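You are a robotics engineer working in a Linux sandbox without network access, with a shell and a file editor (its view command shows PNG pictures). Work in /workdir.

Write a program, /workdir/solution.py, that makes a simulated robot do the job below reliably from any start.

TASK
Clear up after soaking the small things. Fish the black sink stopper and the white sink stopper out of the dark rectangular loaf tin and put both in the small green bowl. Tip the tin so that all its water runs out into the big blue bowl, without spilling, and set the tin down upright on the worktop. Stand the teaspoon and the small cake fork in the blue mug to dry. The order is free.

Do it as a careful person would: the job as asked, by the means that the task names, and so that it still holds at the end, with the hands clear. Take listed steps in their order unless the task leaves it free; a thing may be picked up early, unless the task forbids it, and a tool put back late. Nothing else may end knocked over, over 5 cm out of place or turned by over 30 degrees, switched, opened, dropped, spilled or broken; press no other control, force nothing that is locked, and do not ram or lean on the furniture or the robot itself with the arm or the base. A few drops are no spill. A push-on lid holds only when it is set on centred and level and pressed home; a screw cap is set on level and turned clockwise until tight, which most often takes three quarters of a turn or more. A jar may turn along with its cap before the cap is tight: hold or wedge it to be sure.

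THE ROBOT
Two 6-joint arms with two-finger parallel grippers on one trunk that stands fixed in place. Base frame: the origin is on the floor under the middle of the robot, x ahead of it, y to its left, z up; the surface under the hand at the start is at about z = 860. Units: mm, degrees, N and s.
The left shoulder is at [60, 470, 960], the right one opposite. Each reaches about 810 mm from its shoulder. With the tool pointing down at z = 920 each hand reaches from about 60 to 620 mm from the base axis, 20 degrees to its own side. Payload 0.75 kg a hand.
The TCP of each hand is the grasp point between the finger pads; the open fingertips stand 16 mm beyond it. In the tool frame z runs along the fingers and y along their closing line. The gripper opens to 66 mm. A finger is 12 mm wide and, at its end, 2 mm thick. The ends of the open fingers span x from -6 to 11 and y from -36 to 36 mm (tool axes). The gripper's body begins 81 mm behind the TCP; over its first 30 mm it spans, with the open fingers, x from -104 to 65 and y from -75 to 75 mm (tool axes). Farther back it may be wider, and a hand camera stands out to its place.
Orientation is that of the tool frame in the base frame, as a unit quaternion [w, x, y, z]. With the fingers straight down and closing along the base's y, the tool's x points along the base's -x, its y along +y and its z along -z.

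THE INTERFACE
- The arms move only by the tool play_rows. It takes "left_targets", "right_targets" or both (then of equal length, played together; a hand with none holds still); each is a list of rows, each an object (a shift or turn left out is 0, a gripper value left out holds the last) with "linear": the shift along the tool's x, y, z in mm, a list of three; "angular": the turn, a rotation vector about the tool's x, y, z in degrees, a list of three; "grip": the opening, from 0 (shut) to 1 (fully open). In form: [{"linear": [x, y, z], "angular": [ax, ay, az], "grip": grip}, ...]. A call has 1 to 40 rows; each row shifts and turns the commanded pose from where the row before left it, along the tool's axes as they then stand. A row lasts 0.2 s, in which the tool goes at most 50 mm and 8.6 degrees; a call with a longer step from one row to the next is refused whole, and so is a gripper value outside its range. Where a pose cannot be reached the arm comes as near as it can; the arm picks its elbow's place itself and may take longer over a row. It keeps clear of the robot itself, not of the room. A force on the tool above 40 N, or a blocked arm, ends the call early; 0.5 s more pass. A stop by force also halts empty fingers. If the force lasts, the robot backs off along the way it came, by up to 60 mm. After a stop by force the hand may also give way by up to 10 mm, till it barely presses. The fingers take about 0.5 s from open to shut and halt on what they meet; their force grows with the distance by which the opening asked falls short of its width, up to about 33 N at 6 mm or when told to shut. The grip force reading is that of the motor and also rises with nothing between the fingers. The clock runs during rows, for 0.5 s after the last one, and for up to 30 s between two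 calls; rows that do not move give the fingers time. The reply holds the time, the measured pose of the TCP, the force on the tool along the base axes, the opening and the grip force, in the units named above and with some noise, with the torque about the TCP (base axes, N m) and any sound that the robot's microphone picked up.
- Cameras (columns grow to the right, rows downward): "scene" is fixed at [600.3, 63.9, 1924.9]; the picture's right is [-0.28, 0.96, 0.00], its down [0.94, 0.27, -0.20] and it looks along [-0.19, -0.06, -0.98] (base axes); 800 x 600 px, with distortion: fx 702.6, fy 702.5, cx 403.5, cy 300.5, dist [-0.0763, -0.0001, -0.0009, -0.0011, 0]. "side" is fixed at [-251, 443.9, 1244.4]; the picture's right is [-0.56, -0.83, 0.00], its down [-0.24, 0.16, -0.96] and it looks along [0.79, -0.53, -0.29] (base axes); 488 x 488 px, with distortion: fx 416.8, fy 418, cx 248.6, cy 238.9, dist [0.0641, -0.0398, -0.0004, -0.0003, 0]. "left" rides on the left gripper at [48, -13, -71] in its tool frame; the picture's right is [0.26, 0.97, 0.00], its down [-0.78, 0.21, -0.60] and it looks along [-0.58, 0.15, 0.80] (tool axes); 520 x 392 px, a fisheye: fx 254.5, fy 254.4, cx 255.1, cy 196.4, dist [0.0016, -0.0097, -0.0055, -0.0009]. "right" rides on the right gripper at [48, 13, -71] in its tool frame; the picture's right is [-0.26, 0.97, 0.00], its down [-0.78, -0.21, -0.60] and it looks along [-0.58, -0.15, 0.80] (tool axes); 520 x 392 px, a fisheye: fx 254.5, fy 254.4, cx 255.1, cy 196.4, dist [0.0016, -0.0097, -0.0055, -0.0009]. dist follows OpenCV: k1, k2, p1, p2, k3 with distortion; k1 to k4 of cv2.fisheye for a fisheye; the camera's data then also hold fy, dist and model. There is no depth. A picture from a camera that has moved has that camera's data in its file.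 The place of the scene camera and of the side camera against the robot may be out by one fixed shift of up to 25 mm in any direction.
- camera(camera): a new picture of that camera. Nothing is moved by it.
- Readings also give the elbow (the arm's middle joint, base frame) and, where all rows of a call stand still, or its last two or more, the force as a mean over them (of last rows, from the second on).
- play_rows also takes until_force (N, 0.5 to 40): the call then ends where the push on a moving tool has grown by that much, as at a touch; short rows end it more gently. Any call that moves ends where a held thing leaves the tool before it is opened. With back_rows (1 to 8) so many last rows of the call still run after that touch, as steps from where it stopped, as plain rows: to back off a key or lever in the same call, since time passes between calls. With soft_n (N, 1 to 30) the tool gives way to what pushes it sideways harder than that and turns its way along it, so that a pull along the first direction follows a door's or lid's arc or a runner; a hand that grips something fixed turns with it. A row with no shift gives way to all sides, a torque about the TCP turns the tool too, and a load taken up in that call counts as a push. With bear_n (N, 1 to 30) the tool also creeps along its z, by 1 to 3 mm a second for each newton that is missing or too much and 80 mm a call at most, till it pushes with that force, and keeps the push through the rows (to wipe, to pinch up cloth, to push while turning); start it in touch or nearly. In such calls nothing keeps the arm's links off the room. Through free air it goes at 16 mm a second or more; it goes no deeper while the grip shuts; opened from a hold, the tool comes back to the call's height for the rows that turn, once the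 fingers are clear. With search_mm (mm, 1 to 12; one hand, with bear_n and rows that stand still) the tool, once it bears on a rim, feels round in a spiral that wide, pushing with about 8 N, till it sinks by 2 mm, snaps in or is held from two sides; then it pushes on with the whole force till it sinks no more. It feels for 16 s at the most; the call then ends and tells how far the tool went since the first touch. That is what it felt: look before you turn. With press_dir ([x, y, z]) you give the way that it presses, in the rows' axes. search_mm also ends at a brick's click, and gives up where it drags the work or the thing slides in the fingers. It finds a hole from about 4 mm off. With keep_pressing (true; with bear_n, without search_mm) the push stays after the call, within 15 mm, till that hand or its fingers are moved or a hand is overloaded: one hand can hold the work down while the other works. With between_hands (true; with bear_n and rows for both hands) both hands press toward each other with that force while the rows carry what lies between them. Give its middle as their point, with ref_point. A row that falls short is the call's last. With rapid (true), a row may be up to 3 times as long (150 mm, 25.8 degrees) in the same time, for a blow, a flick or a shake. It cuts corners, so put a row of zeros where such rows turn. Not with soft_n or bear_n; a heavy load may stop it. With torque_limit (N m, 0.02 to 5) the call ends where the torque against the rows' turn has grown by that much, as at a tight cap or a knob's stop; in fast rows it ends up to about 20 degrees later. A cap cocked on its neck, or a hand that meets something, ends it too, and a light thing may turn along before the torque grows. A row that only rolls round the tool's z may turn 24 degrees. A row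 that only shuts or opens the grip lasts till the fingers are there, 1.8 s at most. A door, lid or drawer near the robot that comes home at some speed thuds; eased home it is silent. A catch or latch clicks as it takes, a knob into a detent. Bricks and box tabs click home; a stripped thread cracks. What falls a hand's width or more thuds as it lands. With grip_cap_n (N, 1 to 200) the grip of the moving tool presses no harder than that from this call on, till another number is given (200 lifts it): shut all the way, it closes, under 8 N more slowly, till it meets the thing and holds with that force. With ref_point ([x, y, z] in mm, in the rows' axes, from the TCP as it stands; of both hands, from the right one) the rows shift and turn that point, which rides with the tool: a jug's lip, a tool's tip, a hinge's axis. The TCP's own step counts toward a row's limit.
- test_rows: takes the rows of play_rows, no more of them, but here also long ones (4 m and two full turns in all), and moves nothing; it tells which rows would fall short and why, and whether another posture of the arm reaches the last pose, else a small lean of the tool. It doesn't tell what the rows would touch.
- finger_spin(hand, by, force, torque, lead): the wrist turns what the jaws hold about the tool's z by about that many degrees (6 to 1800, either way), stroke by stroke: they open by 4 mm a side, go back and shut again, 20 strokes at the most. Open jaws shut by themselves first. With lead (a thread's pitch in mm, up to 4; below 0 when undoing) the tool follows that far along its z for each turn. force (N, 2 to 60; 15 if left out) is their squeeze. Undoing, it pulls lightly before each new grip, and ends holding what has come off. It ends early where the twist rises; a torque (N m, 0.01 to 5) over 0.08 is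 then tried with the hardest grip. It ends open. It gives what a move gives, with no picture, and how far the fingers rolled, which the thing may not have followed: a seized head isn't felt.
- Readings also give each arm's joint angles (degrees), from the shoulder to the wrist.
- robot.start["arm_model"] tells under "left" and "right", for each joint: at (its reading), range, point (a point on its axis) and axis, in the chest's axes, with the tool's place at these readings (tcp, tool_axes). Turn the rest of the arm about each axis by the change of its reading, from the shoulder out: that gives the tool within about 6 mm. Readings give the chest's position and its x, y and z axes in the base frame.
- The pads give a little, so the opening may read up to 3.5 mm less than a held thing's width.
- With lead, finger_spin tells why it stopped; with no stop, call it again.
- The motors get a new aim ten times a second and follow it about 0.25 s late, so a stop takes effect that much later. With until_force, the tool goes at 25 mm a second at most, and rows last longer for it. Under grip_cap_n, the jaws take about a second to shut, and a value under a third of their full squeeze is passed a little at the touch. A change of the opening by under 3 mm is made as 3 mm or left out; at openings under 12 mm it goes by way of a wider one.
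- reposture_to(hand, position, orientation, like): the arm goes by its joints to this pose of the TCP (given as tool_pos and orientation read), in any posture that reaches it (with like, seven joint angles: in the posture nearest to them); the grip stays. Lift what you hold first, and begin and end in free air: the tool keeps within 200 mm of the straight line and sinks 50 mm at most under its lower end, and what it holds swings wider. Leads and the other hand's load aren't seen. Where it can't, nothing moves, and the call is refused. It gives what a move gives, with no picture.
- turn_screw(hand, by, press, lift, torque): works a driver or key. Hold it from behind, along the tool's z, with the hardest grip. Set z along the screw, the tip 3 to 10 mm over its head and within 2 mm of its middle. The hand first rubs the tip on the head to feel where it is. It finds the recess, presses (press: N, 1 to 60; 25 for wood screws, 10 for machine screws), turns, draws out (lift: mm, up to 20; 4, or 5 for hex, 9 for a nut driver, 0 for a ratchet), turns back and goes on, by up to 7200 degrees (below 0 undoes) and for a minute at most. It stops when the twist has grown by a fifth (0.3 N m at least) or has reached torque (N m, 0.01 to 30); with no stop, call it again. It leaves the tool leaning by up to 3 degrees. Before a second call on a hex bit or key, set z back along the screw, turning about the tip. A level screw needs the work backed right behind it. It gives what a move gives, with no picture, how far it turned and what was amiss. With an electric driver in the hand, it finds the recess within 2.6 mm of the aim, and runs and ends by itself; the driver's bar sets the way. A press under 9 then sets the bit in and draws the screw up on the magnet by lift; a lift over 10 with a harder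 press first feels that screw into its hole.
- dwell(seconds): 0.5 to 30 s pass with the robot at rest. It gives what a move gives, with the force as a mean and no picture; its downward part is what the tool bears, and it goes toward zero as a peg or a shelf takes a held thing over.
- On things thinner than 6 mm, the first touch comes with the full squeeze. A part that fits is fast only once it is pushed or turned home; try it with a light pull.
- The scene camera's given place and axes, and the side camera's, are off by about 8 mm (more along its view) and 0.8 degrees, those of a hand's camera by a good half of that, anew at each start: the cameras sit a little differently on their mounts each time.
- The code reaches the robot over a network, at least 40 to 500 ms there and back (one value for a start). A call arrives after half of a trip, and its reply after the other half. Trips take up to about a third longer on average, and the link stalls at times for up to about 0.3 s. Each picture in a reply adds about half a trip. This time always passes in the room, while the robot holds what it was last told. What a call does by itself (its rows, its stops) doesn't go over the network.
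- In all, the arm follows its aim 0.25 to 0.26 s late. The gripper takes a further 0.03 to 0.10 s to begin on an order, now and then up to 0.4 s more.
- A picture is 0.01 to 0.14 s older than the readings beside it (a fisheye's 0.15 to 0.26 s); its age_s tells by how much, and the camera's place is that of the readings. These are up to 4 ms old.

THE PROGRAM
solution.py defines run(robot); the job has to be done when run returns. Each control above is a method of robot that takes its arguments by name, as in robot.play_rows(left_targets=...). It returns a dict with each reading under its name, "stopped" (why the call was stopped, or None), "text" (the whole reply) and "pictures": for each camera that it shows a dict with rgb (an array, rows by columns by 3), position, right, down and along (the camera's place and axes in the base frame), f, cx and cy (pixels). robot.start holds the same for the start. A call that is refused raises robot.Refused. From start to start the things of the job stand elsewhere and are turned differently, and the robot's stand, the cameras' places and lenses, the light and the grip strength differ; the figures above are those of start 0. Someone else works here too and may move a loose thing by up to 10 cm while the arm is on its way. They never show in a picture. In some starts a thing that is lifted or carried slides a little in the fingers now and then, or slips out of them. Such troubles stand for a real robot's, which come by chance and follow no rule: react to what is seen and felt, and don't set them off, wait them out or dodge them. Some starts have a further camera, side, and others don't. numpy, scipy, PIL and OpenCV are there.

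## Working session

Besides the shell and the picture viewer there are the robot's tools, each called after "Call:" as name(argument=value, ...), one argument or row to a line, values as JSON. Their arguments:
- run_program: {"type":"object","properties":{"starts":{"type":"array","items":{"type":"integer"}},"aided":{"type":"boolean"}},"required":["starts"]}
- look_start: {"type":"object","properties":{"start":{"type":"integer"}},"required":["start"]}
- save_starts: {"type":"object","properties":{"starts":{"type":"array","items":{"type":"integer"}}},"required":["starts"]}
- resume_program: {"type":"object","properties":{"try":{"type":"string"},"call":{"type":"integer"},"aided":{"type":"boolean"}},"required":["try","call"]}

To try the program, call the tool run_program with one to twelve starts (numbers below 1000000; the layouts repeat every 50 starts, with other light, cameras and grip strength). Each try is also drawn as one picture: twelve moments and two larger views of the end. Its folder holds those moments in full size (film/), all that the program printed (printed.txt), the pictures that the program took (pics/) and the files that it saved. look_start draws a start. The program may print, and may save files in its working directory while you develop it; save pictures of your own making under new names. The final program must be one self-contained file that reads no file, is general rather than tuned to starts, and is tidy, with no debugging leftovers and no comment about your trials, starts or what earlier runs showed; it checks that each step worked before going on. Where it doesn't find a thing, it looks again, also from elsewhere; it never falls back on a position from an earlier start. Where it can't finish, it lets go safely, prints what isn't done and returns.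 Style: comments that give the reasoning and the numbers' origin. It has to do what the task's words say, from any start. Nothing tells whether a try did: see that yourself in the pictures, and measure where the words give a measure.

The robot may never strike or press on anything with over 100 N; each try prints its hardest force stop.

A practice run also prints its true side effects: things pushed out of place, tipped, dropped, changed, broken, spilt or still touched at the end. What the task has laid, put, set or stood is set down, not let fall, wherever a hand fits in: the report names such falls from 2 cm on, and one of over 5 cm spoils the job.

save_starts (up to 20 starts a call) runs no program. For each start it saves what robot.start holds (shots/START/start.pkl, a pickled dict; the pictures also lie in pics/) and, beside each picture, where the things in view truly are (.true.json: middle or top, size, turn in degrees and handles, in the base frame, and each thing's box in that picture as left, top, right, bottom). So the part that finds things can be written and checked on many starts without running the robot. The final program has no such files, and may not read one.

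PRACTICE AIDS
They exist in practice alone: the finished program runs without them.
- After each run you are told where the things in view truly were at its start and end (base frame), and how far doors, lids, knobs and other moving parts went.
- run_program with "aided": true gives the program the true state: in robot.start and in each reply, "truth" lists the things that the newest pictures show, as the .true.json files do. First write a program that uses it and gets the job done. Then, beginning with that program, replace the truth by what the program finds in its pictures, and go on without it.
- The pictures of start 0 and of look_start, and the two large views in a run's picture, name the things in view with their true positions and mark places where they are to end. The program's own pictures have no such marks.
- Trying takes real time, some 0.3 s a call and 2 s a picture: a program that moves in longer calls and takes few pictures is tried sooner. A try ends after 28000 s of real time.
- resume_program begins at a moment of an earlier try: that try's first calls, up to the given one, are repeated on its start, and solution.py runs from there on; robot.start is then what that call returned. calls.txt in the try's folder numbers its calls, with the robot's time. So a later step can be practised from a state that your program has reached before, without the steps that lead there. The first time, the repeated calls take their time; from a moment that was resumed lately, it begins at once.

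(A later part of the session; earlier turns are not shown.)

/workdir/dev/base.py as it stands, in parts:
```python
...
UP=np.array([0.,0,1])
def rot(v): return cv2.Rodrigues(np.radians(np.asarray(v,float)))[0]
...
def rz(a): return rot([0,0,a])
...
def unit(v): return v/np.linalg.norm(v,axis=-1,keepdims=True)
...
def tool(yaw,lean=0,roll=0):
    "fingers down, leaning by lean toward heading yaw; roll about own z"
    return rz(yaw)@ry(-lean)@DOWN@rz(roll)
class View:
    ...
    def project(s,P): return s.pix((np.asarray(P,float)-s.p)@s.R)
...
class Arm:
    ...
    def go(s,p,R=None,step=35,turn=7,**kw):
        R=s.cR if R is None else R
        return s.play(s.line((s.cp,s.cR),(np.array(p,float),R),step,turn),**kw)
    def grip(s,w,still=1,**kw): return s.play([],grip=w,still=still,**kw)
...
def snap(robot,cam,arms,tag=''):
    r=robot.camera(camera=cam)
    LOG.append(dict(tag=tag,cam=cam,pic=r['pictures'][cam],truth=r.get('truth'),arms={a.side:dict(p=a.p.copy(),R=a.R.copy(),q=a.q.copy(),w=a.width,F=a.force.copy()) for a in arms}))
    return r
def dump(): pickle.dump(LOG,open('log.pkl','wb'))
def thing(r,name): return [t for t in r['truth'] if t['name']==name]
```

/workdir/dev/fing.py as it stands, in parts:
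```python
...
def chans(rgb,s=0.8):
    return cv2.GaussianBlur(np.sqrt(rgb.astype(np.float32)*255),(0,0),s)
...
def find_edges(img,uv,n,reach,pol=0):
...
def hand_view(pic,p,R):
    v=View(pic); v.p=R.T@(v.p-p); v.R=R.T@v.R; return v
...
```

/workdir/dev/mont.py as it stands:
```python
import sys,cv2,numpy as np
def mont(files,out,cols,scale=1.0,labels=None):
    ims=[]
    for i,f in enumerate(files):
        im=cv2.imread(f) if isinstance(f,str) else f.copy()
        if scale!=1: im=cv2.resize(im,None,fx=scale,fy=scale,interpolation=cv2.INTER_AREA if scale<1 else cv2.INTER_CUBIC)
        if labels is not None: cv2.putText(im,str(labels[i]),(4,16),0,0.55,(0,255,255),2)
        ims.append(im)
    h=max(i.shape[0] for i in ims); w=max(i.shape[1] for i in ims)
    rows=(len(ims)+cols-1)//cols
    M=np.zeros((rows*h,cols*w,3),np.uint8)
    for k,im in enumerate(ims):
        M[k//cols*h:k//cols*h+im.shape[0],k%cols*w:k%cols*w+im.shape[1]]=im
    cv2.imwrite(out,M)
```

View /workdir/dev/z.png

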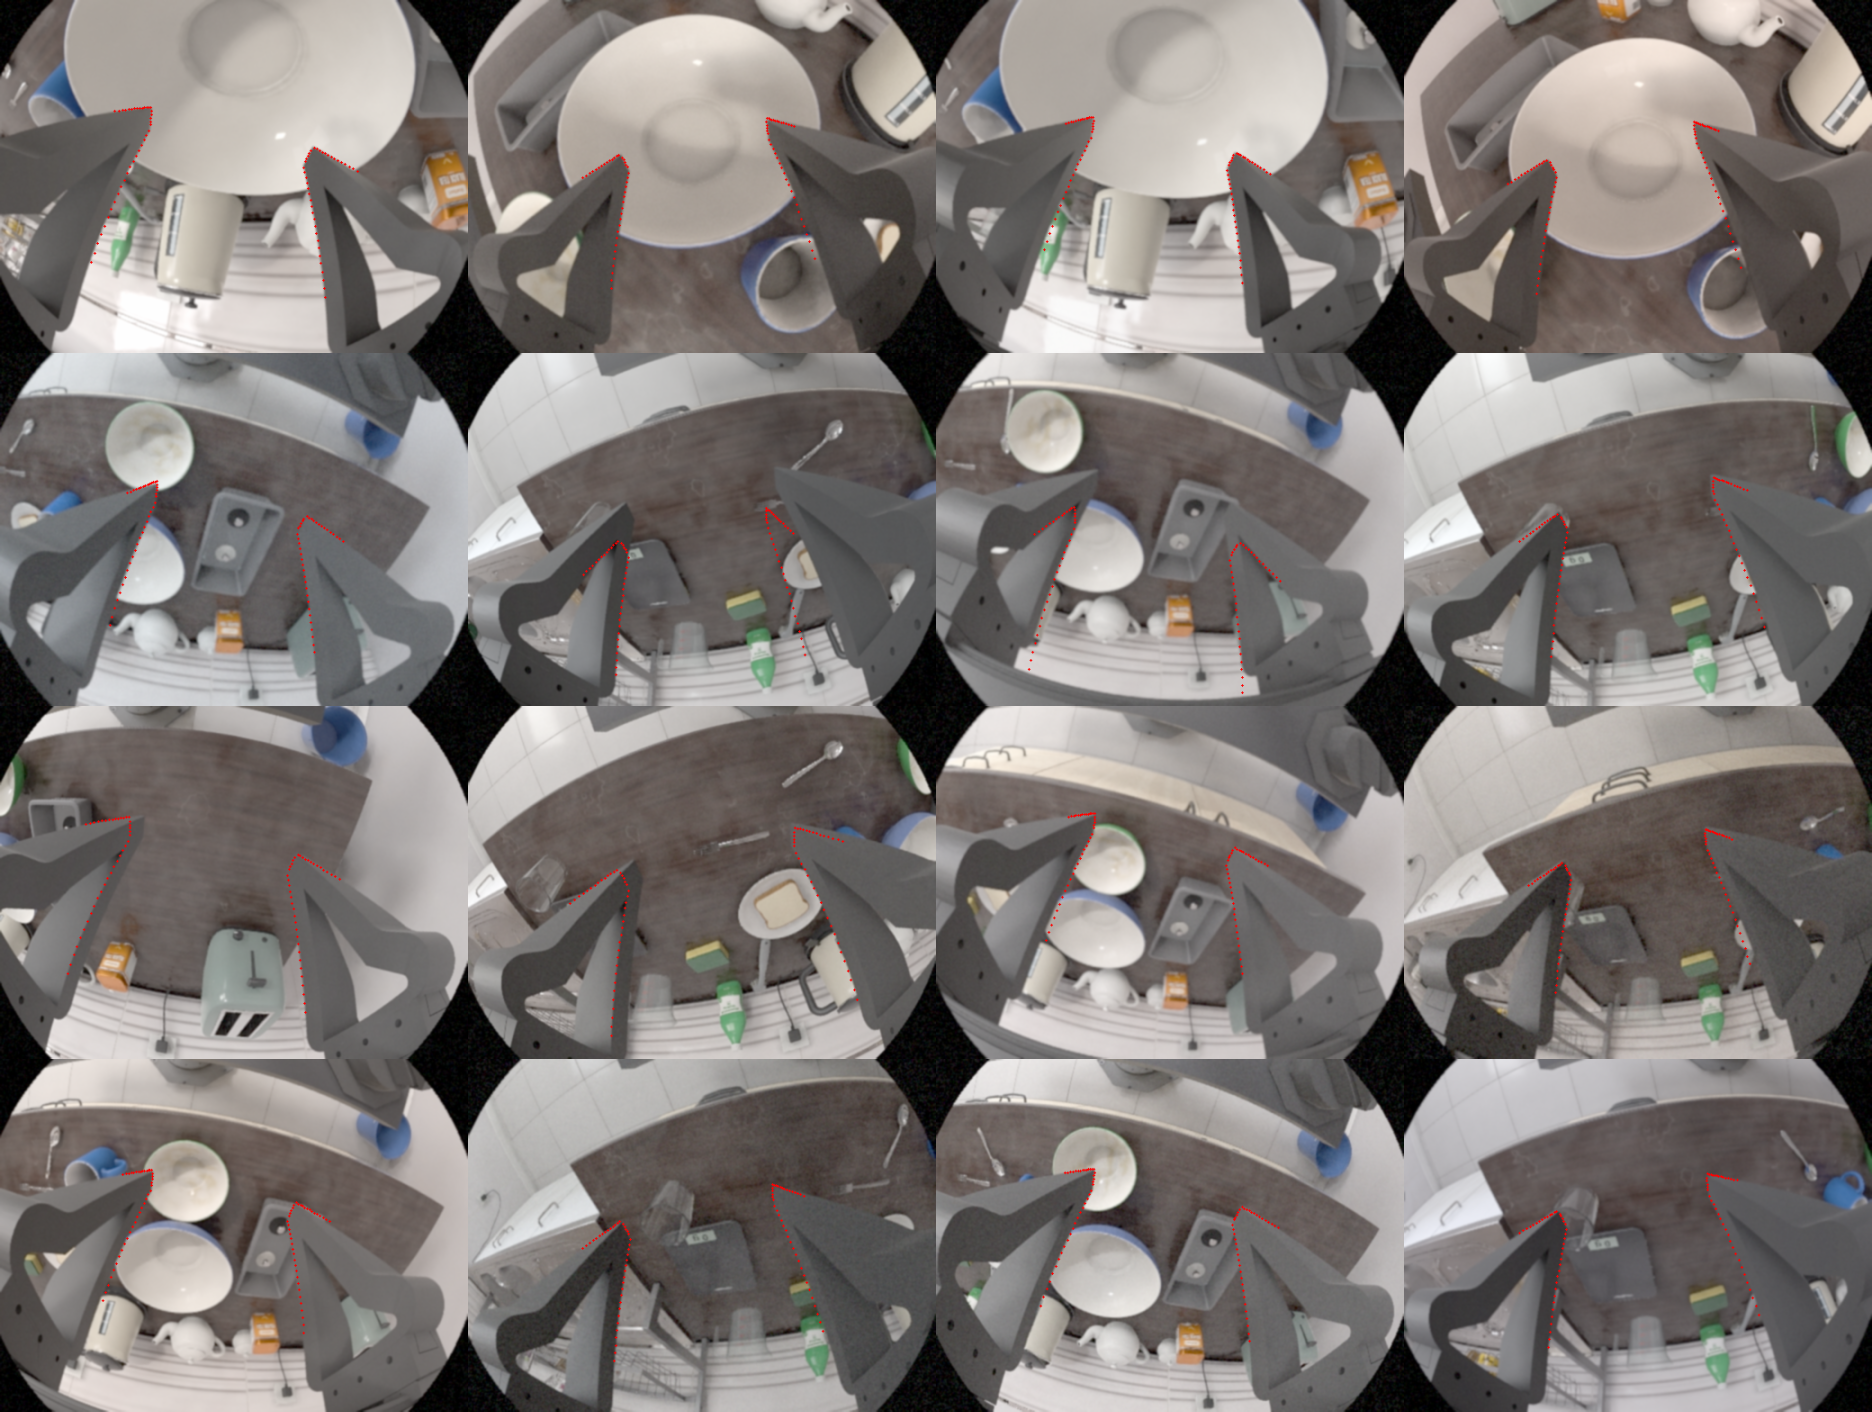

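```bash
cd /workdir/dev; cat > rims.py <<'E'
from fing import *
def circle(r,z,n=72):
    a=np.arange(n)*2*np.pi/n; N=np.c_[np.cos(a),np.sin(a),0*a]
    return N*r+[0,0,z],N
def rrect(a,b,r,z,step=7):
    P=[];N=[]
    for s in(1,-1):
        for x in np.arange(-a+r,a-r+.1,(2*a-2*r)/round((2*a-2*r)/step)): P.append([x,s*b,z]);N.append([0,s,0])
        for y in np.arange(-b+r,b-r+.1,(2*b-2*r)/round((2*b-2*r)/step)): P.append([s*a,y,z]);N.append([s,0,0])
        for t in(1,-1):
            for an in np.radians([30,60]):
                n=np.array([s*np.cos(an),t*np.sin(an),0]); P.append([s*(a-r),t*(b-r),z]+n*r);N.append(n)
    return np.array(P,float),np.array(N,float)
DIM={'serving bowl':[123,959],'cereal bowl':[73,927],'blue mug':[37,954],'side plate':[99,879],'loaf tin':[125,65,15,929],'sink stopper':[24,868]}
def model(name,d=None):
    d=DIM[name] if d is None else d
    if name=='loaf tin': return rrect(*d)
    return circle(*d,n=int(max(24,d[0]*.7)))
def placed(t,d=None):
    P,N=model(t['name'],d); c=np.array(t.get('centre',t.get('top')),float); c[2]=0
    R=rz(t['yaw']) if t['name']=='loaf tin' else np.eye(3)
    return P@R.T+c,N@R.T
def finger_mask(v,w,m):
    M=np.zeros(v.rgb.shape[:2],np.uint8)
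    for s in(1,-1):
        K=np.array([[7,0,18],[-7,0,18],[-22,0,-55],[-25,0,-75],[-20,30,-75],[30,30,-70],[32,20,-45],[28,0,-45]],float)
        Q=np.concatenate([np.linspace(a,b,8) for a,b in zip(K,np.roll(K,-1,0))]); Q[:,1]=s*(Q[:,1]+w/2)
        cv2.fillPoly(M,[np.round(v.project(Q)).astype(np.int32)],1)
    M=cv2.dilate(M,np.ones((9,9),np.uint8))
    y,x=np.mgrid[:392,:520]; M[np.hypot(x-v.c[0],y-v.c[1])>258]=1
    M[:3]=1;M[-3:]=1;M[:,:3]=1;M[:,-3:]=1
    return M
def moved(v,x,piv):
    u=copy.copy(v); D=rot(x[3:6]); u.p=piv+D@(v.p-piv)+x[:3]; u.R=D@v.R; return u
def visible(M,uv):
    i=np.round(uv).astype(int); ok=(i>=0).all(1)&(i[:,0]<M.shape[1])&(i[:,1]<M.shape[0])
    ok[ok]=M[i[ok,1],i[ok,0]]==0; return ok
def observe(u,img,M,t,reach,d=None):
    P,N=placed(t,d); uv=u.project(P); T=np.cross(UP,N); tt=unit(u.project(P+T)-uv); n=tt[:,::-1]*[1,-1]
    n*=np.sign(((u.project(P+N)-uv)*n).sum(1))[:,None]
    pol=0 if t['name']=='sink stopper' else -1
    dd,s=find_edges(img,uv,n,reach,pol); q=uv+n*dd[:,None]
    return q,n,visible(M,uv)*visible(M,q)*np.clip(s/4,0,1)*(s>1.2)
def fitcam(v,img,M,T,piv):
    x=np.zeros(6)
    # coarse rotation search
    P,N=[np.concatenate(a) for a in zip(*[placed(t) for t in T])]
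    gx=cv2.Sobel(img.mean(-1),-1,1,0)/8; gy=cv2.Sobel(img.mean(-1),-1,0,1)/8
    gx=cv2.GaussianBlur(gx*(M==0),(0,0),2);gy=cv2.GaussianBlur(gy*(M==0),(0,0),2)
    uv=v.project(P); n=unit(v.project(P+np.cross(UP,N))-uv)[:,::-1]*[1,-1]; n*=np.sign(((v.project(P+N)-uv)*n).sum(1))[:,None]
    g=np.stack(np.meshgrid(*[np.arange(-8,8.1,1)]*3),-1).reshape(-1,3); D=Rotation.from_rotvec(g,degrees=True).as_matrix()
    Q=np.einsum('pi,kij->kpj',P-piv,D)+piv; uv=v.project(Q).astype(np.float32)
    s=-(cv2.remap(gx,uv[...,0],uv[...,1],1)*n[:,0]+cv2.remap(gy,uv[...,0],uv[...,1],1)*n[:,1])
    x[3:]=g[np.argmax(np.sqrt(np.clip(s,0,8)).sum(1))]
    for reach in(10,6,4,3,2):
        u=moved(v,x,piv); O=[observe(u,img,M,t,reach) for t in T]; q,n,w=[np.concatenate(a) for a in zip(*O)]
        f=lambda x:np.r_[((moved(v,x,piv).project(P)-q)*n).sum(1)*w,x/[20,20,20,10,10,10]]
        s=least_squares(f,x,loss='cauchy',f_scale=reach/4); x=s.x
    cov=np.linalg.inv(s.jac.T@s.jac)
    return x,np.sqrt(np.diag(cov)),O,np.sqrt(np.mean(s.fun[:-6][w>0]**2))
if __name__=='__main__':
    m,X=pickle.load(open('fing.pkl','rb')); ims=[]; ALL=[]
    for j,run in enumerate(('004_start0','004_start1')):
        L=pickle.load(open(f'/workdir/runs/{run}/log.pkl','rb'))
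        TT={(t['name'],tuple(t.get('centre',t.get('top',[])))):t for e in L for t in e['truth']}
        T=[t for t in TT.values() if t['name'] in DIM]
        for i,e in enumerate(L):
            if e['cam']=='scene' or e['arms'][e['cam']]['w']<60: continue
            a=e['arms'][e['cam']]; v=hand_view(e['pic'],a['p'],a['R']); xx=X[2*j+(e['cam']=='right')]
            v.p=v.p+xx[:3]+[3.2,0,0]; v.R=rot(xx[3:])@v.R; 
            vv=copy.copy(v); vv.p=v.p-[3.2,0,0]; M=finger_mask(vv,a['w'],m)
            v.p=a['p']+a['R']@v.p; v.R=a['R']@v.R; img=chans(v.rgb)
            x,sd,O,rms=fitcam(v,img,M,T,a['p'])
            az=np.degrees(np.arctan2(a['p'][1]-(470 if e['cam']=='left' else -470),a['p'][0]-60))
            print(j,i,e['cam'],'q',a['q'],'dp',rz(-az)@x[:3],'dR',rz(-az)@x[3:],'sd',sd,'%.2f'%rms)
            ALL.append((v,x,a['p'],O,T))
            im=cv2.cvtColor(img.astype(np.uint8),cv2.COLOR_RGB2BGR); im[M>0]//=2
            for t in T:
                for p in moved(v,x,a['p']).project(placed(t)[0]): cv2.circle(im,tuple(int(round(a)) for a in p),1,(0,0,255),-1)
            if j==0: ims.append(im)
    mont(ims[:20],'z.png',4,.9)
E
time python3 rims.py
```

```text
0 1 left q [33.  34.7 47.9  0.3 73.2 -0.1] dp [-1.2 -3.3 -2.8] dR [-1.1 -0.1  6.8] sd [1.9 1.2 0.6 0.3 0.5 0.3] 0.23
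0 7 left q [18.2 18.7 62.8  0.3 99.9 -0.1] dp [-1.6 -1.4 -0. ] dR [-1.7  0.4 -2.8] sd [0.9 0.8 0.5 0.2 0.2 0.1] 0.40
0 8 left q [18.3 18.1 78.8  0.3 84.8 -0.1] dp [-2.1 -1.3 -0.2] dR [-1.9  0.3 -2. ] sd [0.5 0.4 0.3 0.2 0.2 0.1] 0.42
0 9 left q [ 18.3  18.   79.1   0.3  84.1 -40. ] dp [-0.9 -0.7  0.1] dR [-2.  -0.1 -2.1] sd [0.4 0.2 0.3 0.1 0.2 0.1] 0.41
0 10 left q [18.3 17.9 78.9  0.4 84.3 39.3] dp [-1.7 -1.3 -0.5] dR [-2.5  0.7 -2. ] sd [0.9 0.7 0.3 0.4 0.2 0.2] 0.46
0 11 left q [18.2 17.9 78.9  0.4 84.2 89.4] dp [-0.9 -0.9  0.2] dR [-3.7  0.7 -2. ] sd [1.2 0.8 0.5 0.5 0.5 0.2] 0.30
0 12 left q [18.3  5.8 98.4  0.5 57.1 -0.4] dp [-2.  -0.  -0.8] dR [-0.7  0.3 -1.1] sd [0.5 0.4 0.2 0.2 0.1 0.1] 0.36
0 13 left q [32.8  3.5 91.8  0.2 66.3 -0.4] dp [-2.9 -0.7 -1.5] dR [-0.9  0.2 -1.6] sd [0.5 0.5 0.4 0.1 0.1 0.1] 0.50
0 14 left q [32.7 15.5 70.9  0.3 93.4 -0.5] dp [-0.5  0.4  0.7] dR [-2.5  0.6 -2.4] sd [0.4 0.6 0.5 0.2 0.2 0.1] 0.48
0 15 left q [ 42.3  31.8  45.    0.3 103.2   0. ] dp [-3.  3.  0.] dR [-2.2  0.3 -3. ] sd [0.5 0.4 0.4 0.1 0.1 0.1] 0.50
0 16 left q [ 38.1   6.   88.3 -11.5  70.9  36.9] dp [-3.7  1.2 -1.3] dR [-1.8  1.3 -2.4] sd [0.5 0.8 0.9 0.3 0.2 0.2] 0.66
0 17 left q [ 27.9   3.9  89.4  12.2  70.3 -37.5] dp [ 1.3 -0.   0.9] dR [-1.1 -0.9 -1.4] sd [0.8 0.5 0.8 0.1 0.2 0.1] 0.66
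0 18 left q [18.3 16.1 79.5  0.5 84.3 -0.6] dp [-1.9 -2.3  0.3] dR [-1.8  0.  -2.1] sd [0.6 0.5 0.3 0.2 0.2 0.1] 0.40
0 19 right q [38.4 15.2 66.6 -0.3 98.5  0.3] dp [-2.5 -9.3  8.9] dR [2.9 3.6 2.7] sd [2.1 3.1 3.  0.4 0.3 0.5] 0.37
0 20 right q [41.  13.8 78.7 -0.5 69.7  0.5] dp [-1.7 -9.5 -2.3] dR [2.  2.4 2.3] sd [0.8 1.3 0.9 0.1 0.2 0.2] 0.39
0 21 right q [41.1 13.7 78.7 -0.4 69.5 60. ] dp [ 1.4 -9.  -2.9] dR [1.4 2.8 1.9] sd [1.  2.9 2.1 0.3 0.3 0.6] 0.30
0 22 right q [ 41.1  13.6  78.7  -0.5  69.4 120.2] dp [ 8.9 -2.7 -5.3] dR [-1.3  4.8  1.1] sd [2.6 1.3 8.5 0.9 1.2 0.9] 0.30
0 23 right q [ 41.1  13.6  78.5  -0.3  69.7 170. ] dp [-3.  -7.5 -3.6] dR [1.2 1.5 1.6] sd [2.9 2.3 2.2 0.8 1.1 0.2] 0.15
0 24 right q [ 41.5  13.3  78.4  -0.5  45.2 170.2] dp [ 0.3 -4.4 -5. ] dR [-0.2  2.9  0.4] sd [1.2 0.7 0.8 0.2 0.2 0.2] 0.43
0 25 right q [ 40.4  14.5  81.7  -0.5  24.  170.2] dp [  5.  -12.2 -10.9] dR [0.3 2.5 1.1] sd [0.8 0.7 1.1 0.2 0.2 0.1] 0.42
0 26 right q [41.5 13.6 78.4 -0.5 45.2  0.6] dp [ -0.  -10.6  -5.7] dR [1.  2.6 1.8] sd [0.7 0.6 0.6 0.1 0.2 0.1] 0.40
0 27 right q [ 47.6  41.   46.5  -0.2  38.3 170. ] dp [  2.3 -12.9  -6.2] dR [0.6 2.9 1.2] sd [0.6 0.5 0.6 0.1 0.2 0.1] 0.45
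1 1 left q [32.9 34.1 48.5  0.2 72.7  0. ] dp [ 0.1  3.  -5.7] dR [ 1.   2.  -0.9] sd [1.2 0.8 0.5 0.3 0.4 0.3] 0.60
1 7 left q [18.2 19.7 61.8  0.6 99.9 -0.1] dp [-1.5  0.9 -0.9] dR [ 0.5  2.  -1.5] sd [0.9 0.9 0.7 0.3 0.3 0.1] 0.44
1 8 left q [18.2 19.3 77.6  0.6 84.7 -0.1] dp [-2.6  0.6 -0.9] dR [ 0.6  1.8 -1.2] sd [0.5 0.4 0.3 0.2 0.2 0.1] 0.41
1 9 left q [ 18.3  18.9  78.4   0.6  84.5 -40.2] dp [-1.8  2.  -0.8] dR [ 0.1  1.6 -1.4] sd [0.4 0.3 0.4 0.1 0.2 0.1] 0.37
1 10 left q [18.2 18.4 79.   0.5 84.1 39.5] dp [-3.1  1.4 -0.8] dR [-0.3  1.9 -1.1] sd [0.6 0.6 0.3 0.4 0.3 0.2] 0.43
1 11 left q [18.1 18.4 79.   0.7 84.2 89.4] dp [ 1.   2.4 -0.9] dR [-1.4  3.6 -1.3] sd [1.1 0.5 0.4 0.4 0.5 0.1] 0.31
1 12 left q [18.6  5.9 98.2  0.2 57.7  0.2] dp [-2.3  0.8 -2.9] dR [ 0.9  1.8 -0.8] sd [0.5 0.4 0.2 0.2 0.1 0.1] 0.37
1 13 left q [32.8  3.8 92.1  0.3 65.6  0. ] dp [-1.4  2.8 -3.8] dR [ 0.9  1.9 -1.3] sd [0.4 0.5 0.4 0.1 0.1 0.1] 0.45
1 14 left q [32.9 15.8 70.7  0.2 93.1  0. ] dp [-1.   3.7  0.3] dR [-0.2  2.3 -1.3] sd [0.5 0.7 0.6 0.2 0.2 0.1] 0.45
1 15 left q [ 42.6  31.1  46.4   0.2 102.4   0.3] dp [-4.7  5.7 -1.6] dR [ 0.1  1.9 -1.6] sd [0.6 0.5 0.5 0.1 0.2 0.1] 0.46
1 16 left q [ 38.1   6.1  88.2 -11.5  70.9  37. ] dp [-2.8  5.9 -0.9] dR [-0.1  2.5 -1.2] sd [0.6 0.9 0.9 0.3 0.2 0.3] 0.56
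1 17 left q [ 27.8   4.2  88.9  12.2  70.8 -37.4] dp [-2.3 -0.1 -3.6] dR [ 0.6  1.  -1. ] sd [0.7 0.4 0.8 0.1 0.2 0.1] 0.59
1 18 left q [18.5 16.3 79.3  0.6 84.2 -0.3] dp [-2.  1. -1.] dR [ 0.4  1.9 -1.3] sd [0.4 0.4 0.3 0.2 0.2 0.1] 0.42
1 19 right q [38.8 15.5 66.  -0.3 98.8  0.6] dp [1.3 0.7 7.2] dR [ 5.1 -1.2  2.1] sd [2.  3.4 2.6 0.4 0.3 0.5] 0.43
1 20 right q [40.9 14.1 78.3 -0.5 69.9  0.3] dp [2.1 3.  5.7] dR [ 3.8 -1.8  0.7] sd [0.8 1.3 0.7 0.1 0.2 0.2] 0.33
1 21 right q [41.  13.9 78.5 -0.6 69.4 60.1] dp [2.8 0.4 4.6] dR [ 4.  -1.5  0.9] sd [0.7 2.  2.  0.2 0.4 0.5] 0.35
1 22 right q [ 41.   13.8  78.6  -0.4  69.5 119.9] dp [12.9  8.1 -0. ] dR [ 1.7  0.5 -0.1] sd [1.7 1.6 5.6 0.9 1.  0.8] 0.28
1 23 right q [ 41.   13.8  78.6  -0.8  69.6 170. ] dp [-0.5  5.1  2.6] dR [ 4.  -3.5  0.4] sd [1.7 1.5 1.2 0.5 0.6 0.1] 0.23
1 24 right q [ 41.2  13.3  78.6  -0.6  45.6 169.9] dp [-0.8  2.9  5.5] dR [ 2.9 -2.2 -0.5] sd [1.4 0.5 1.  0.1 0.3 0.2] 0.57
1 25 right q [ 40.2  14.   82.8   0.2  23.2 169.3] dp [ 1.6 -9.   3.8] dR [ 3.1 -2.  -0.1] sd [1.  0.5 1.2 0.2 0.3 0.2] 0.54
1 26 right q [41.5 13.8 78.4 -0.7 45.2  0.5] dp [ 0.  -2.1  6.7] dR [ 2.9 -1.9 -0.2] sd [0.6 0.6 0.7 0.1 0.2 0.1] 0.39
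1 27 right q [ 47.6  41.1  46.1  -0.4  38.4 169.9] dp [ 0.8 -7.8  6.6] dR [ 3.7 -1.6  0.2] sd [0.7 0.7 0.8 0.2 0.3 0.1] 0.48
real	0m12.386s
user	0m10.554s
sys	0m1.636s
```

View /workdir/dev/z.png

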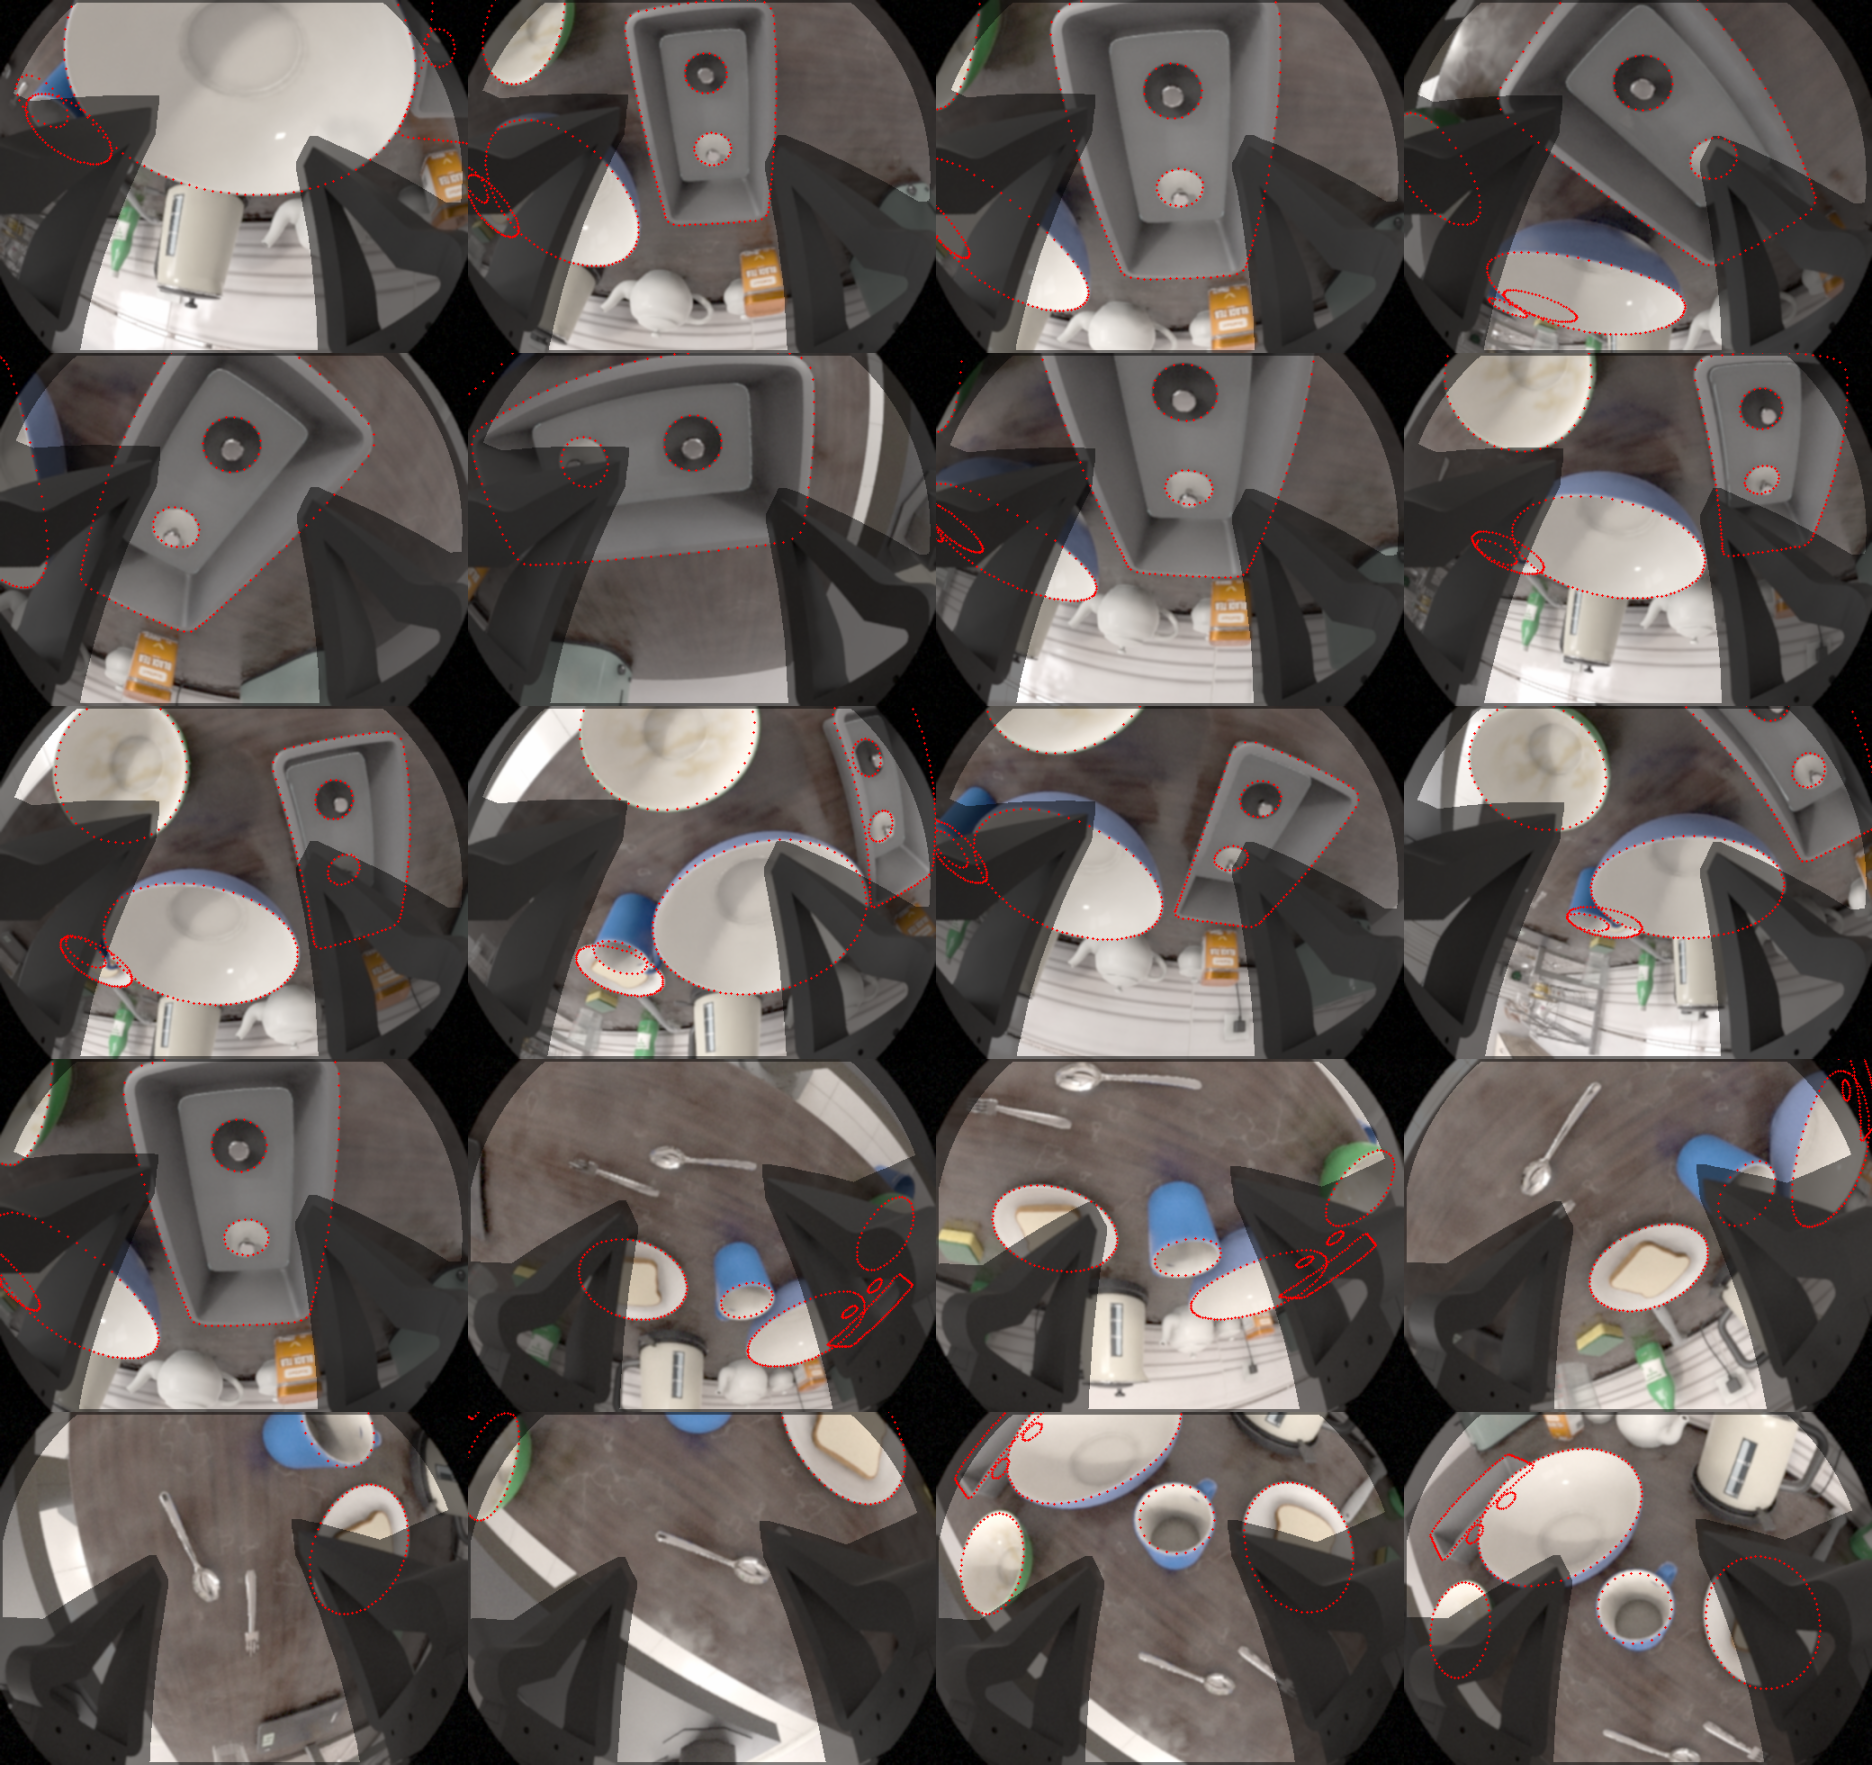

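```bash
cd /workdir/dev; cat > exp2.py <<'E'
def run(robot):
    L=Arm(robot,'left'); Rr=Arm(robot,'right'); A=[L,Rr]
    big=np.array(thing(robot.start,'serving bowl')[0]['centre']); tin=np.array(thing(robot.start,'loaf tin')[0]['centre'])
    def at(a,p,lean,roll=0,dyaw=0,tag=''):
        p=np.array(p,float); a.go(p,tool(a.az(p)+dyaw,lean,roll),still=1); snap(robot,a.side,A,tag)
    for a,s in ((L,1),(Rr,-1)):
        at(a,[400,s*330,1220],60,tag='wall')
        at(a,[420,s*250,1200],85,tag='wall')
        for w in (48,30):
            a.grip(w,still=2); snap(robot,a.side,A,'wall')
        a.grip(66,still=2)
        a.go([300,s*470,1160],tool(0))
    snap(robot,'scene',A)
    for dx,dy,z,lean,roll,dyaw in [(-80,-80,1100,0,0,0),(-50,0,990,0,0,0),(0,-30,1000,10,0,0),(-60,-50,1050,20,90,0),(-60,-100,1100,20,170,0),(-40,-130,1120,50,170,0),(-20,-130,1120,80,170,0),(-60,-130,1120,30,90,0),(-60,-130,1120,50,90,-60),(-60,-130,1120,20,0,0),(-60,-130,1120,20,-90,0),(-60,-130,1120,50,-90,60),(-150,-200,1050,0,0,0)]:
        at(L,[tin[0]+dx,tin[1]+dy,z],lean,roll,dyaw)
    L.go([300,470,1150],tool(0))
    for dx,dy,z,lean,roll,dyaw in [(-180,-260,1080,0,0,0),(-150,-230,1000,10,0,0),(-150,-330,930,10,0,0),(-150,-330,930,20,0,50),(-170,-200,1080,20,70,0),(-150,-250,1100,40,170,0),(-80,-220,1100,60,170,0),(-50,-190,1060,70,170,0),(-50,-190,1150,75,170,0),(-50,-190,1100,60,0,0)]:
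        at(Rr,[big[0]+dx,big[1]+dy,z],lean,roll,dyaw)
    dump()
E
cat base.py exp2.py > ../solution.py
```

```text
(no output)
```

Call:
run_program(
  starts=[2,3,8,10],
  aided=true,
)

```text
start 2: the program ran to its end; ended at 101 s after 68 calls; force stops 0; side effects: cereal bowl was pushed out of place; serving bowl was pushed out of place; picture: runs/005_start2/film.png
truly, at the start (base frame, mm): sink stopper middle [480.0, 280.0, 877.0], turned -90.0 degrees; cereal bowl middle [360.0, 89.0, 894.0], turned -94.0 degrees; sink stopper middle [580.0, 280.0, 877.0], turned -90.0 degrees; loaf tin middle [530.0, 280.0, 895.0], turned 0.0 degrees; serving bowl middle [595.0, 70.0, 910.0], turned -90.0 degrees; dark worktop top [660.0, 50.0, 860.0], turned -90.0 degrees; teaspoon middle [390.0, -276.0, 867.0], turned 128.0 degrees; blue mug top [550.0, -110.0, 867.0], turned 0.0 degrees; cake fork middle [490.0, -339.0, 863.0], turned 0.0 degrees; tumbler middle [430.0, -700.0, 906.0], turned -90.0 degrees; kitchen scale tare button middle [524.0, -735.0, 879.0], slid to -0.0 (shut 0.0, open 2.0)
truly, at the end (base frame, mm): sink stopper middle [474.0, 365.0, 877.0], turned -105.0 degrees; cereal bowl middle [298.0, 101.0, 894.0], turned -54.0 degrees; sink stopper middle [571.0, 340.0, 877.0], turned -105.0 degrees; loaf tin middle [523.0, 354.0, 895.0], turned -15.0 degrees; serving bowl middle [479.0, 163.0, 910.0], turned -135.0 degrees; dark worktop top [660.0, 50.0, 860.0], turned -90.0 degrees; teaspoon middle [394.0, -184.0, 867.0], turned 122.0 degrees; cake fork middle [490.0, -339.0, 863.0], turned 0.0 degrees; mug middle [568.0, -110.0, 907.0], turned 0.0 degrees; slice of bread middle [664.0, -261.0, 873.0]; side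 plate middle [665.0, -260.0, 870.0], turned -90.0 degrees; kettle lid middle [876.0, -106.0, 1075.0], turned to -0.0 degrees (shut 0.0, open 82.0); kettle switch middle [802.0, -188.0, 898.0], turned to 0.0 degrees (shut 0.0, open 14.0); kettle middle [885.0, -133.0, 974.0], turned -70.0 degrees; toaster browning dial middle [662.0, 650.0, 898.0], turned to 100.0 degrees (shut 0.0, open 250.0); kettle base middle [874.0, -103.0, 871.0], turned -70.0 degrees
truly, parts that move: kitchen scale tare button slides from 0 (shut) to 2 (open) mm: -0 at the start, -0 to -0 on the way, -0 at the end; toaster browning dial turns from 0 (shut) to 250 (open) degrees: 100 at the start, 100 to 100 on the way, 100 at the end; kettle lid turns from 0 (shut) to 82 (open) degrees: -0 at the start, -0 to -0 on the way, -0 at the end; kettle switch turns from 0 (shut) to 14 (open) degrees: 0 at the start, 0 to 0 on the way, 0 at the end; toaster cancel button slides from 0 (shut) to 2 (open) mm: -0 at the start, -0 to -0 on the way, -0 at the end

start 3: the program ran to its end; ended at 113 s after 68 calls; force stops 0; side effects: serving bowl was pushed out of place; picture: runs/005_start3/film.png
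truly, at the start (base frame, mm): sink stopper middle [480.0, 330.0, 877.0], turned -90.0 degrees; cereal bowl middle [363.0, 14.0, 894.0], turned -2.0 degrees; sink stopper middle [580.0, 330.0, 877.0], turned -90.0 degrees; loaf tin middle [530.0, 330.0, 895.0], turned 0.0 degrees; serving bowl middle [595.0, 120.0, 910.0], turned -90.0 degrees; dark worktop top [660.0, 100.0, 860.0], turned -90.0 degrees; teaspoon middle [366.0, -102.0, 867.0], turned -2.0 degrees; blue mug top [550.0, -60.0, 867.0], turned 0.0 degrees; cake fork middle [490.0, -289.0, 863.0], turned 0.0 degrees; tumbler middle [430.0, -650.0, 906.0], turned -90.0 degrees; kitchen scale tare button middle [524.0, -685.0, 879.0], slid to -0.0 (shut 0.0, open 2.0)
truly, at the end (base frame, mm): sink stopper middle [480.0, 331.0, 877.0], turned -90.0 degrees; cereal bowl middle [363.0, 14.0, 894.0], turned -2.0 degrees; sink stopper middle [580.0, 331.0, 877.0], turned -90.0 degrees; loaf tin middle [530.0, 331.0, 895.0], turned 0.0 degrees; serving bowl middle [501.0, 151.0, 910.0], turned -121.0 degrees; dark worktop top [660.0, 100.0, 860.0], turned -90.0 degrees; teaspoon middle [366.0, -102.0, 867.0], turned -2.0 degrees; blue mug top [550.0, -60.0, 867.0], turned 0.0 degrees; cake fork middle [423.0, -285.0, 863.0], turned -20.0 degrees; mug middle [568.0, -60.0, 907.0], turned 0.0 degrees; slice of bread middle [664.0, -211.0, 873.0]; side plate middle [665.0, -210.0, 870.0], turned -90.0 degrees; kettle switch middle [802.0, -138.0, 898.0], turned to 0.0 degrees (shut 0.0, open 14.0); kettle lid middle [876.0, -56.0, 1075.0], turned to -0.0 degrees (shut 0.0, open 82.0); kettle middle [885.0, -83.0, 974.0], turned -70.0 degrees; kettle base middle [874.0, -53.0, 871.0], turned -70.0 degrees
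truly, parts that move: kitchen scale tare button slides from 0 (shut) to 2 (open) mm: -0 at the start, -0 to -0 on the way, -0 at the end; toaster browning dial turns from 0 (shut) to 250 (open) degrees: 100 at the start, 100 to 100 on the way, 100 at the end; kettle lid turns from 0 (shut) to 82 (open) degrees: -0 at the start, -0 to -0 on the way, -0 at the end; kettle switch turns from 0 (shut) to 14 (open) degrees: 0 at the start, 0 to 0 on the way, 0 at the end

start 8: the program ran to its end; ended at 94 s after 68 calls; force stops 0; side effects: serving bowl was pushed out of place; cereal bowl was pushed out of place; picture: runs/005_start8/film.png
truly, at the start (base frame, mm): sink stopper middle [480.0, 330.0, 877.0], turned -90.0 degrees; cereal bowl middle [400.0, 120.0, 894.0], turned -90.0 degrees; sink stopper middle [580.0, 330.0, 877.0], turned -90.0 degrees; loaf tin middle [530.0, 330.0, 895.0], turned 0.0 degrees; serving bowl middle [595.0, 120.0, 910.0], turned -90.0 degrees; dark worktop top [660.0, 100.0, 860.0], turned -90.0 degrees; teaspoon middle [392.0, -119.0, 867.0], turned -141.0 degrees; blue mug top [550.0, -60.0, 867.0], turned 0.0 degrees; cake fork middle [490.0, -289.0, 863.0], turned 0.0 degrees; tumbler middle [430.0, -650.0, 906.0], turned -90.0 degrees
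truly, at the end (base frame, mm): sink stopper middle [478.0, 337.0, 877.0], turned -92.0 degrees; cereal bowl middle [304.0, 135.0, 894.0], turned -31.0 degrees; sink stopper middle [578.0, 334.0, 877.0], turned -92.0 degrees; loaf tin middle [528.0, 336.0, 895.0], turned -2.0 degrees; serving bowl middle [493.0, 155.0, 910.0], turned -126.0 degrees; dark worktop top [660.0, 100.0, 860.0], turned -90.0 degrees; teaspoon middle [392.0, -119.0, 867.0], turned -141.0 degrees; blue mug top [550.0, -60.0, 867.0], turned 0.0 degrees; cake fork middle [490.0, -289.0, 863.0], turned 0.0 degrees; mug middle [568.0, -60.0, 907.0], turned 0.0 degrees; slice of bread middle [664.0, -211.0, 873.0]; side plate middle [665.0, -210.0, 870.0], turned -90.0 degrees; kettle lid middle [876.0, -56.0, 1075.0], turned to -0.0 degrees (shut 0.0, open 82.0); kettle switch middle [802.0, -138.0, 898.0], turned to 0.0 degrees (shut 0.0, open 14.0); kettle middle [885.0, -83.0, 974.0], turned -70.0 degrees; toaster browning dial middle [662.0, 700.0, 898.0], turned to 100.0 degrees (shut 0.0, open 250.0)
truly, parts that move: kitchen scale tare button slides from 0 (shut) to 2 (open) mm: -0 at the start, -0 to -0 on the way, -0 at the end; toaster browning dial turns from 0 (shut) to 250 (open) degrees: 100 at the start, 100 to 100 on the way, 100 at the end; kettle lid turns from 0 (shut) to 82 (open) degrees: -0 at the start, -0 to -0 on the way, -0 at the end; kettle switch turns from 0 (shut) to 14 (open) degrees: 0 at the start, 0 to 0 on the way, 0 at the end; top drawer slides from 0 (shut) to 595 (open) mm: 0 at the start, 0 to 0 on the way, 0 at the end
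STOP stopped in row 3 (right hand): the arm was blocked; the commanded pose is now the measured one

start 10: the program ran to its end; ended at 94 s after 68 calls; force stops 0; side effects: serving bowl was pushed out of place; cereal bowl was pushed out of place; serving bowl is still touched; picture: runs/005_start10/film.png
truly, at the start (base frame, mm): sink stopper middle [480.0, 330.0, 877.0], turned -90.0 degrees; cereal bowl middle [370.0, 65.0, 894.0], turned -9.0 degrees; sink stopper middle [580.0, 330.0, 877.0], turned -90.0 degrees; loaf tin middle [530.0, 330.0, 895.0], turned 0.0 degrees; serving bowl middle [595.0, 120.0, 910.0], turned -90.0 degrees; dark worktop top [660.0, 100.0, 860.0], turned -90.0 degrees; teaspoon middle [425.0, -101.0, 867.0], turned 123.0 degrees; blue mug top [550.0, -60.0, 867.0], turned 0.0 degrees; cake fork middle [490.0, -289.0, 863.0], turned 0.0 degrees; tumbler middle [430.0, -650.0, 906.0], turned -90.0 degrees; kitchen scale tare button middle [524.0, -685.0, 879.0], slid to -0.0 (shut 0.0, open 2.0)
truly, at the end (base frame, mm): sink stopper middle [481.0, 448.0, 877.0], turned -122.0 degrees; cereal bowl middle [322.0, 63.0, 894.0], turned 40.0 degrees; sink stopper middle [567.0, 396.0, 877.0], turned -122.0 degrees; loaf tin middle [524.0, 423.0, 895.0], turned -32.0 degrees; serving bowl middle [393.0, 290.0, 910.0], turned -125.0 degrees; dark worktop top [660.0, 100.0, 860.0], turned -90.0 degrees; teaspoon middle [425.0, -101.0, 867.0], turned 123.0 degrees; blue mug top [550.0, -60.0, 867.0], turned 0.0 degrees; cake fork middle [490.0, -289.0, 863.0], turned 0.0 degrees; mug middle [568.0, -60.0, 907.0], turned 0.0 degrees; slice of bread middle [664.0, -211.0, 873.0]; side plate middle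 [665.0, -210.0, 870.0], turned -90.0 degrees; kettle lid middle [876.0, -56.0, 1075.0], turned to -0.0 degrees (shut 0.0, open 82.0); kettle switch middle [802.0, -138.0, 898.0], turned to 0.0 degrees (shut 0.0, open 14.0); kettle middle [885.0, -83.0, 974.0], turned -70.0 degrees; kettle base middle [874.0, -53.0, 871.0], turned -70.0 degrees
truly, parts that move: kitchen scale tare button slides from 0 (shut) to 2 (open) mm: -0 at the start, -0 to -0 on the way, -0 at the end; toaster browning dial turns from 0 (shut) to 250 (open) degrees: 100 at the start, 100 to 100 on the way, 100 at the end; kettle lid turns from 0 (shut) to 82 (open) degrees: -0 at the start, -0 to -0 on the way, -0 at the end; kettle switch turns from 0 (shut) to 14 (open) degrees: 0 at the start, 0 to 0 on the way, 0 at the end
```

```bash
cd /workdir/dev; python3 - <<'E'
import pickle,cv2
from mont import *
ims=[]
for s in (2,3,8,10):
    L=pickle.load(open(f'/workdir/runs/005_start{s}/log.pkl','rb'))
    ims+=[L[i]['pic']['rgb'][...,::-1] for i in (0,1,3,4,5)]
mont(ims,'z.png',5,0.72)
E
```

```text
(no output)
```

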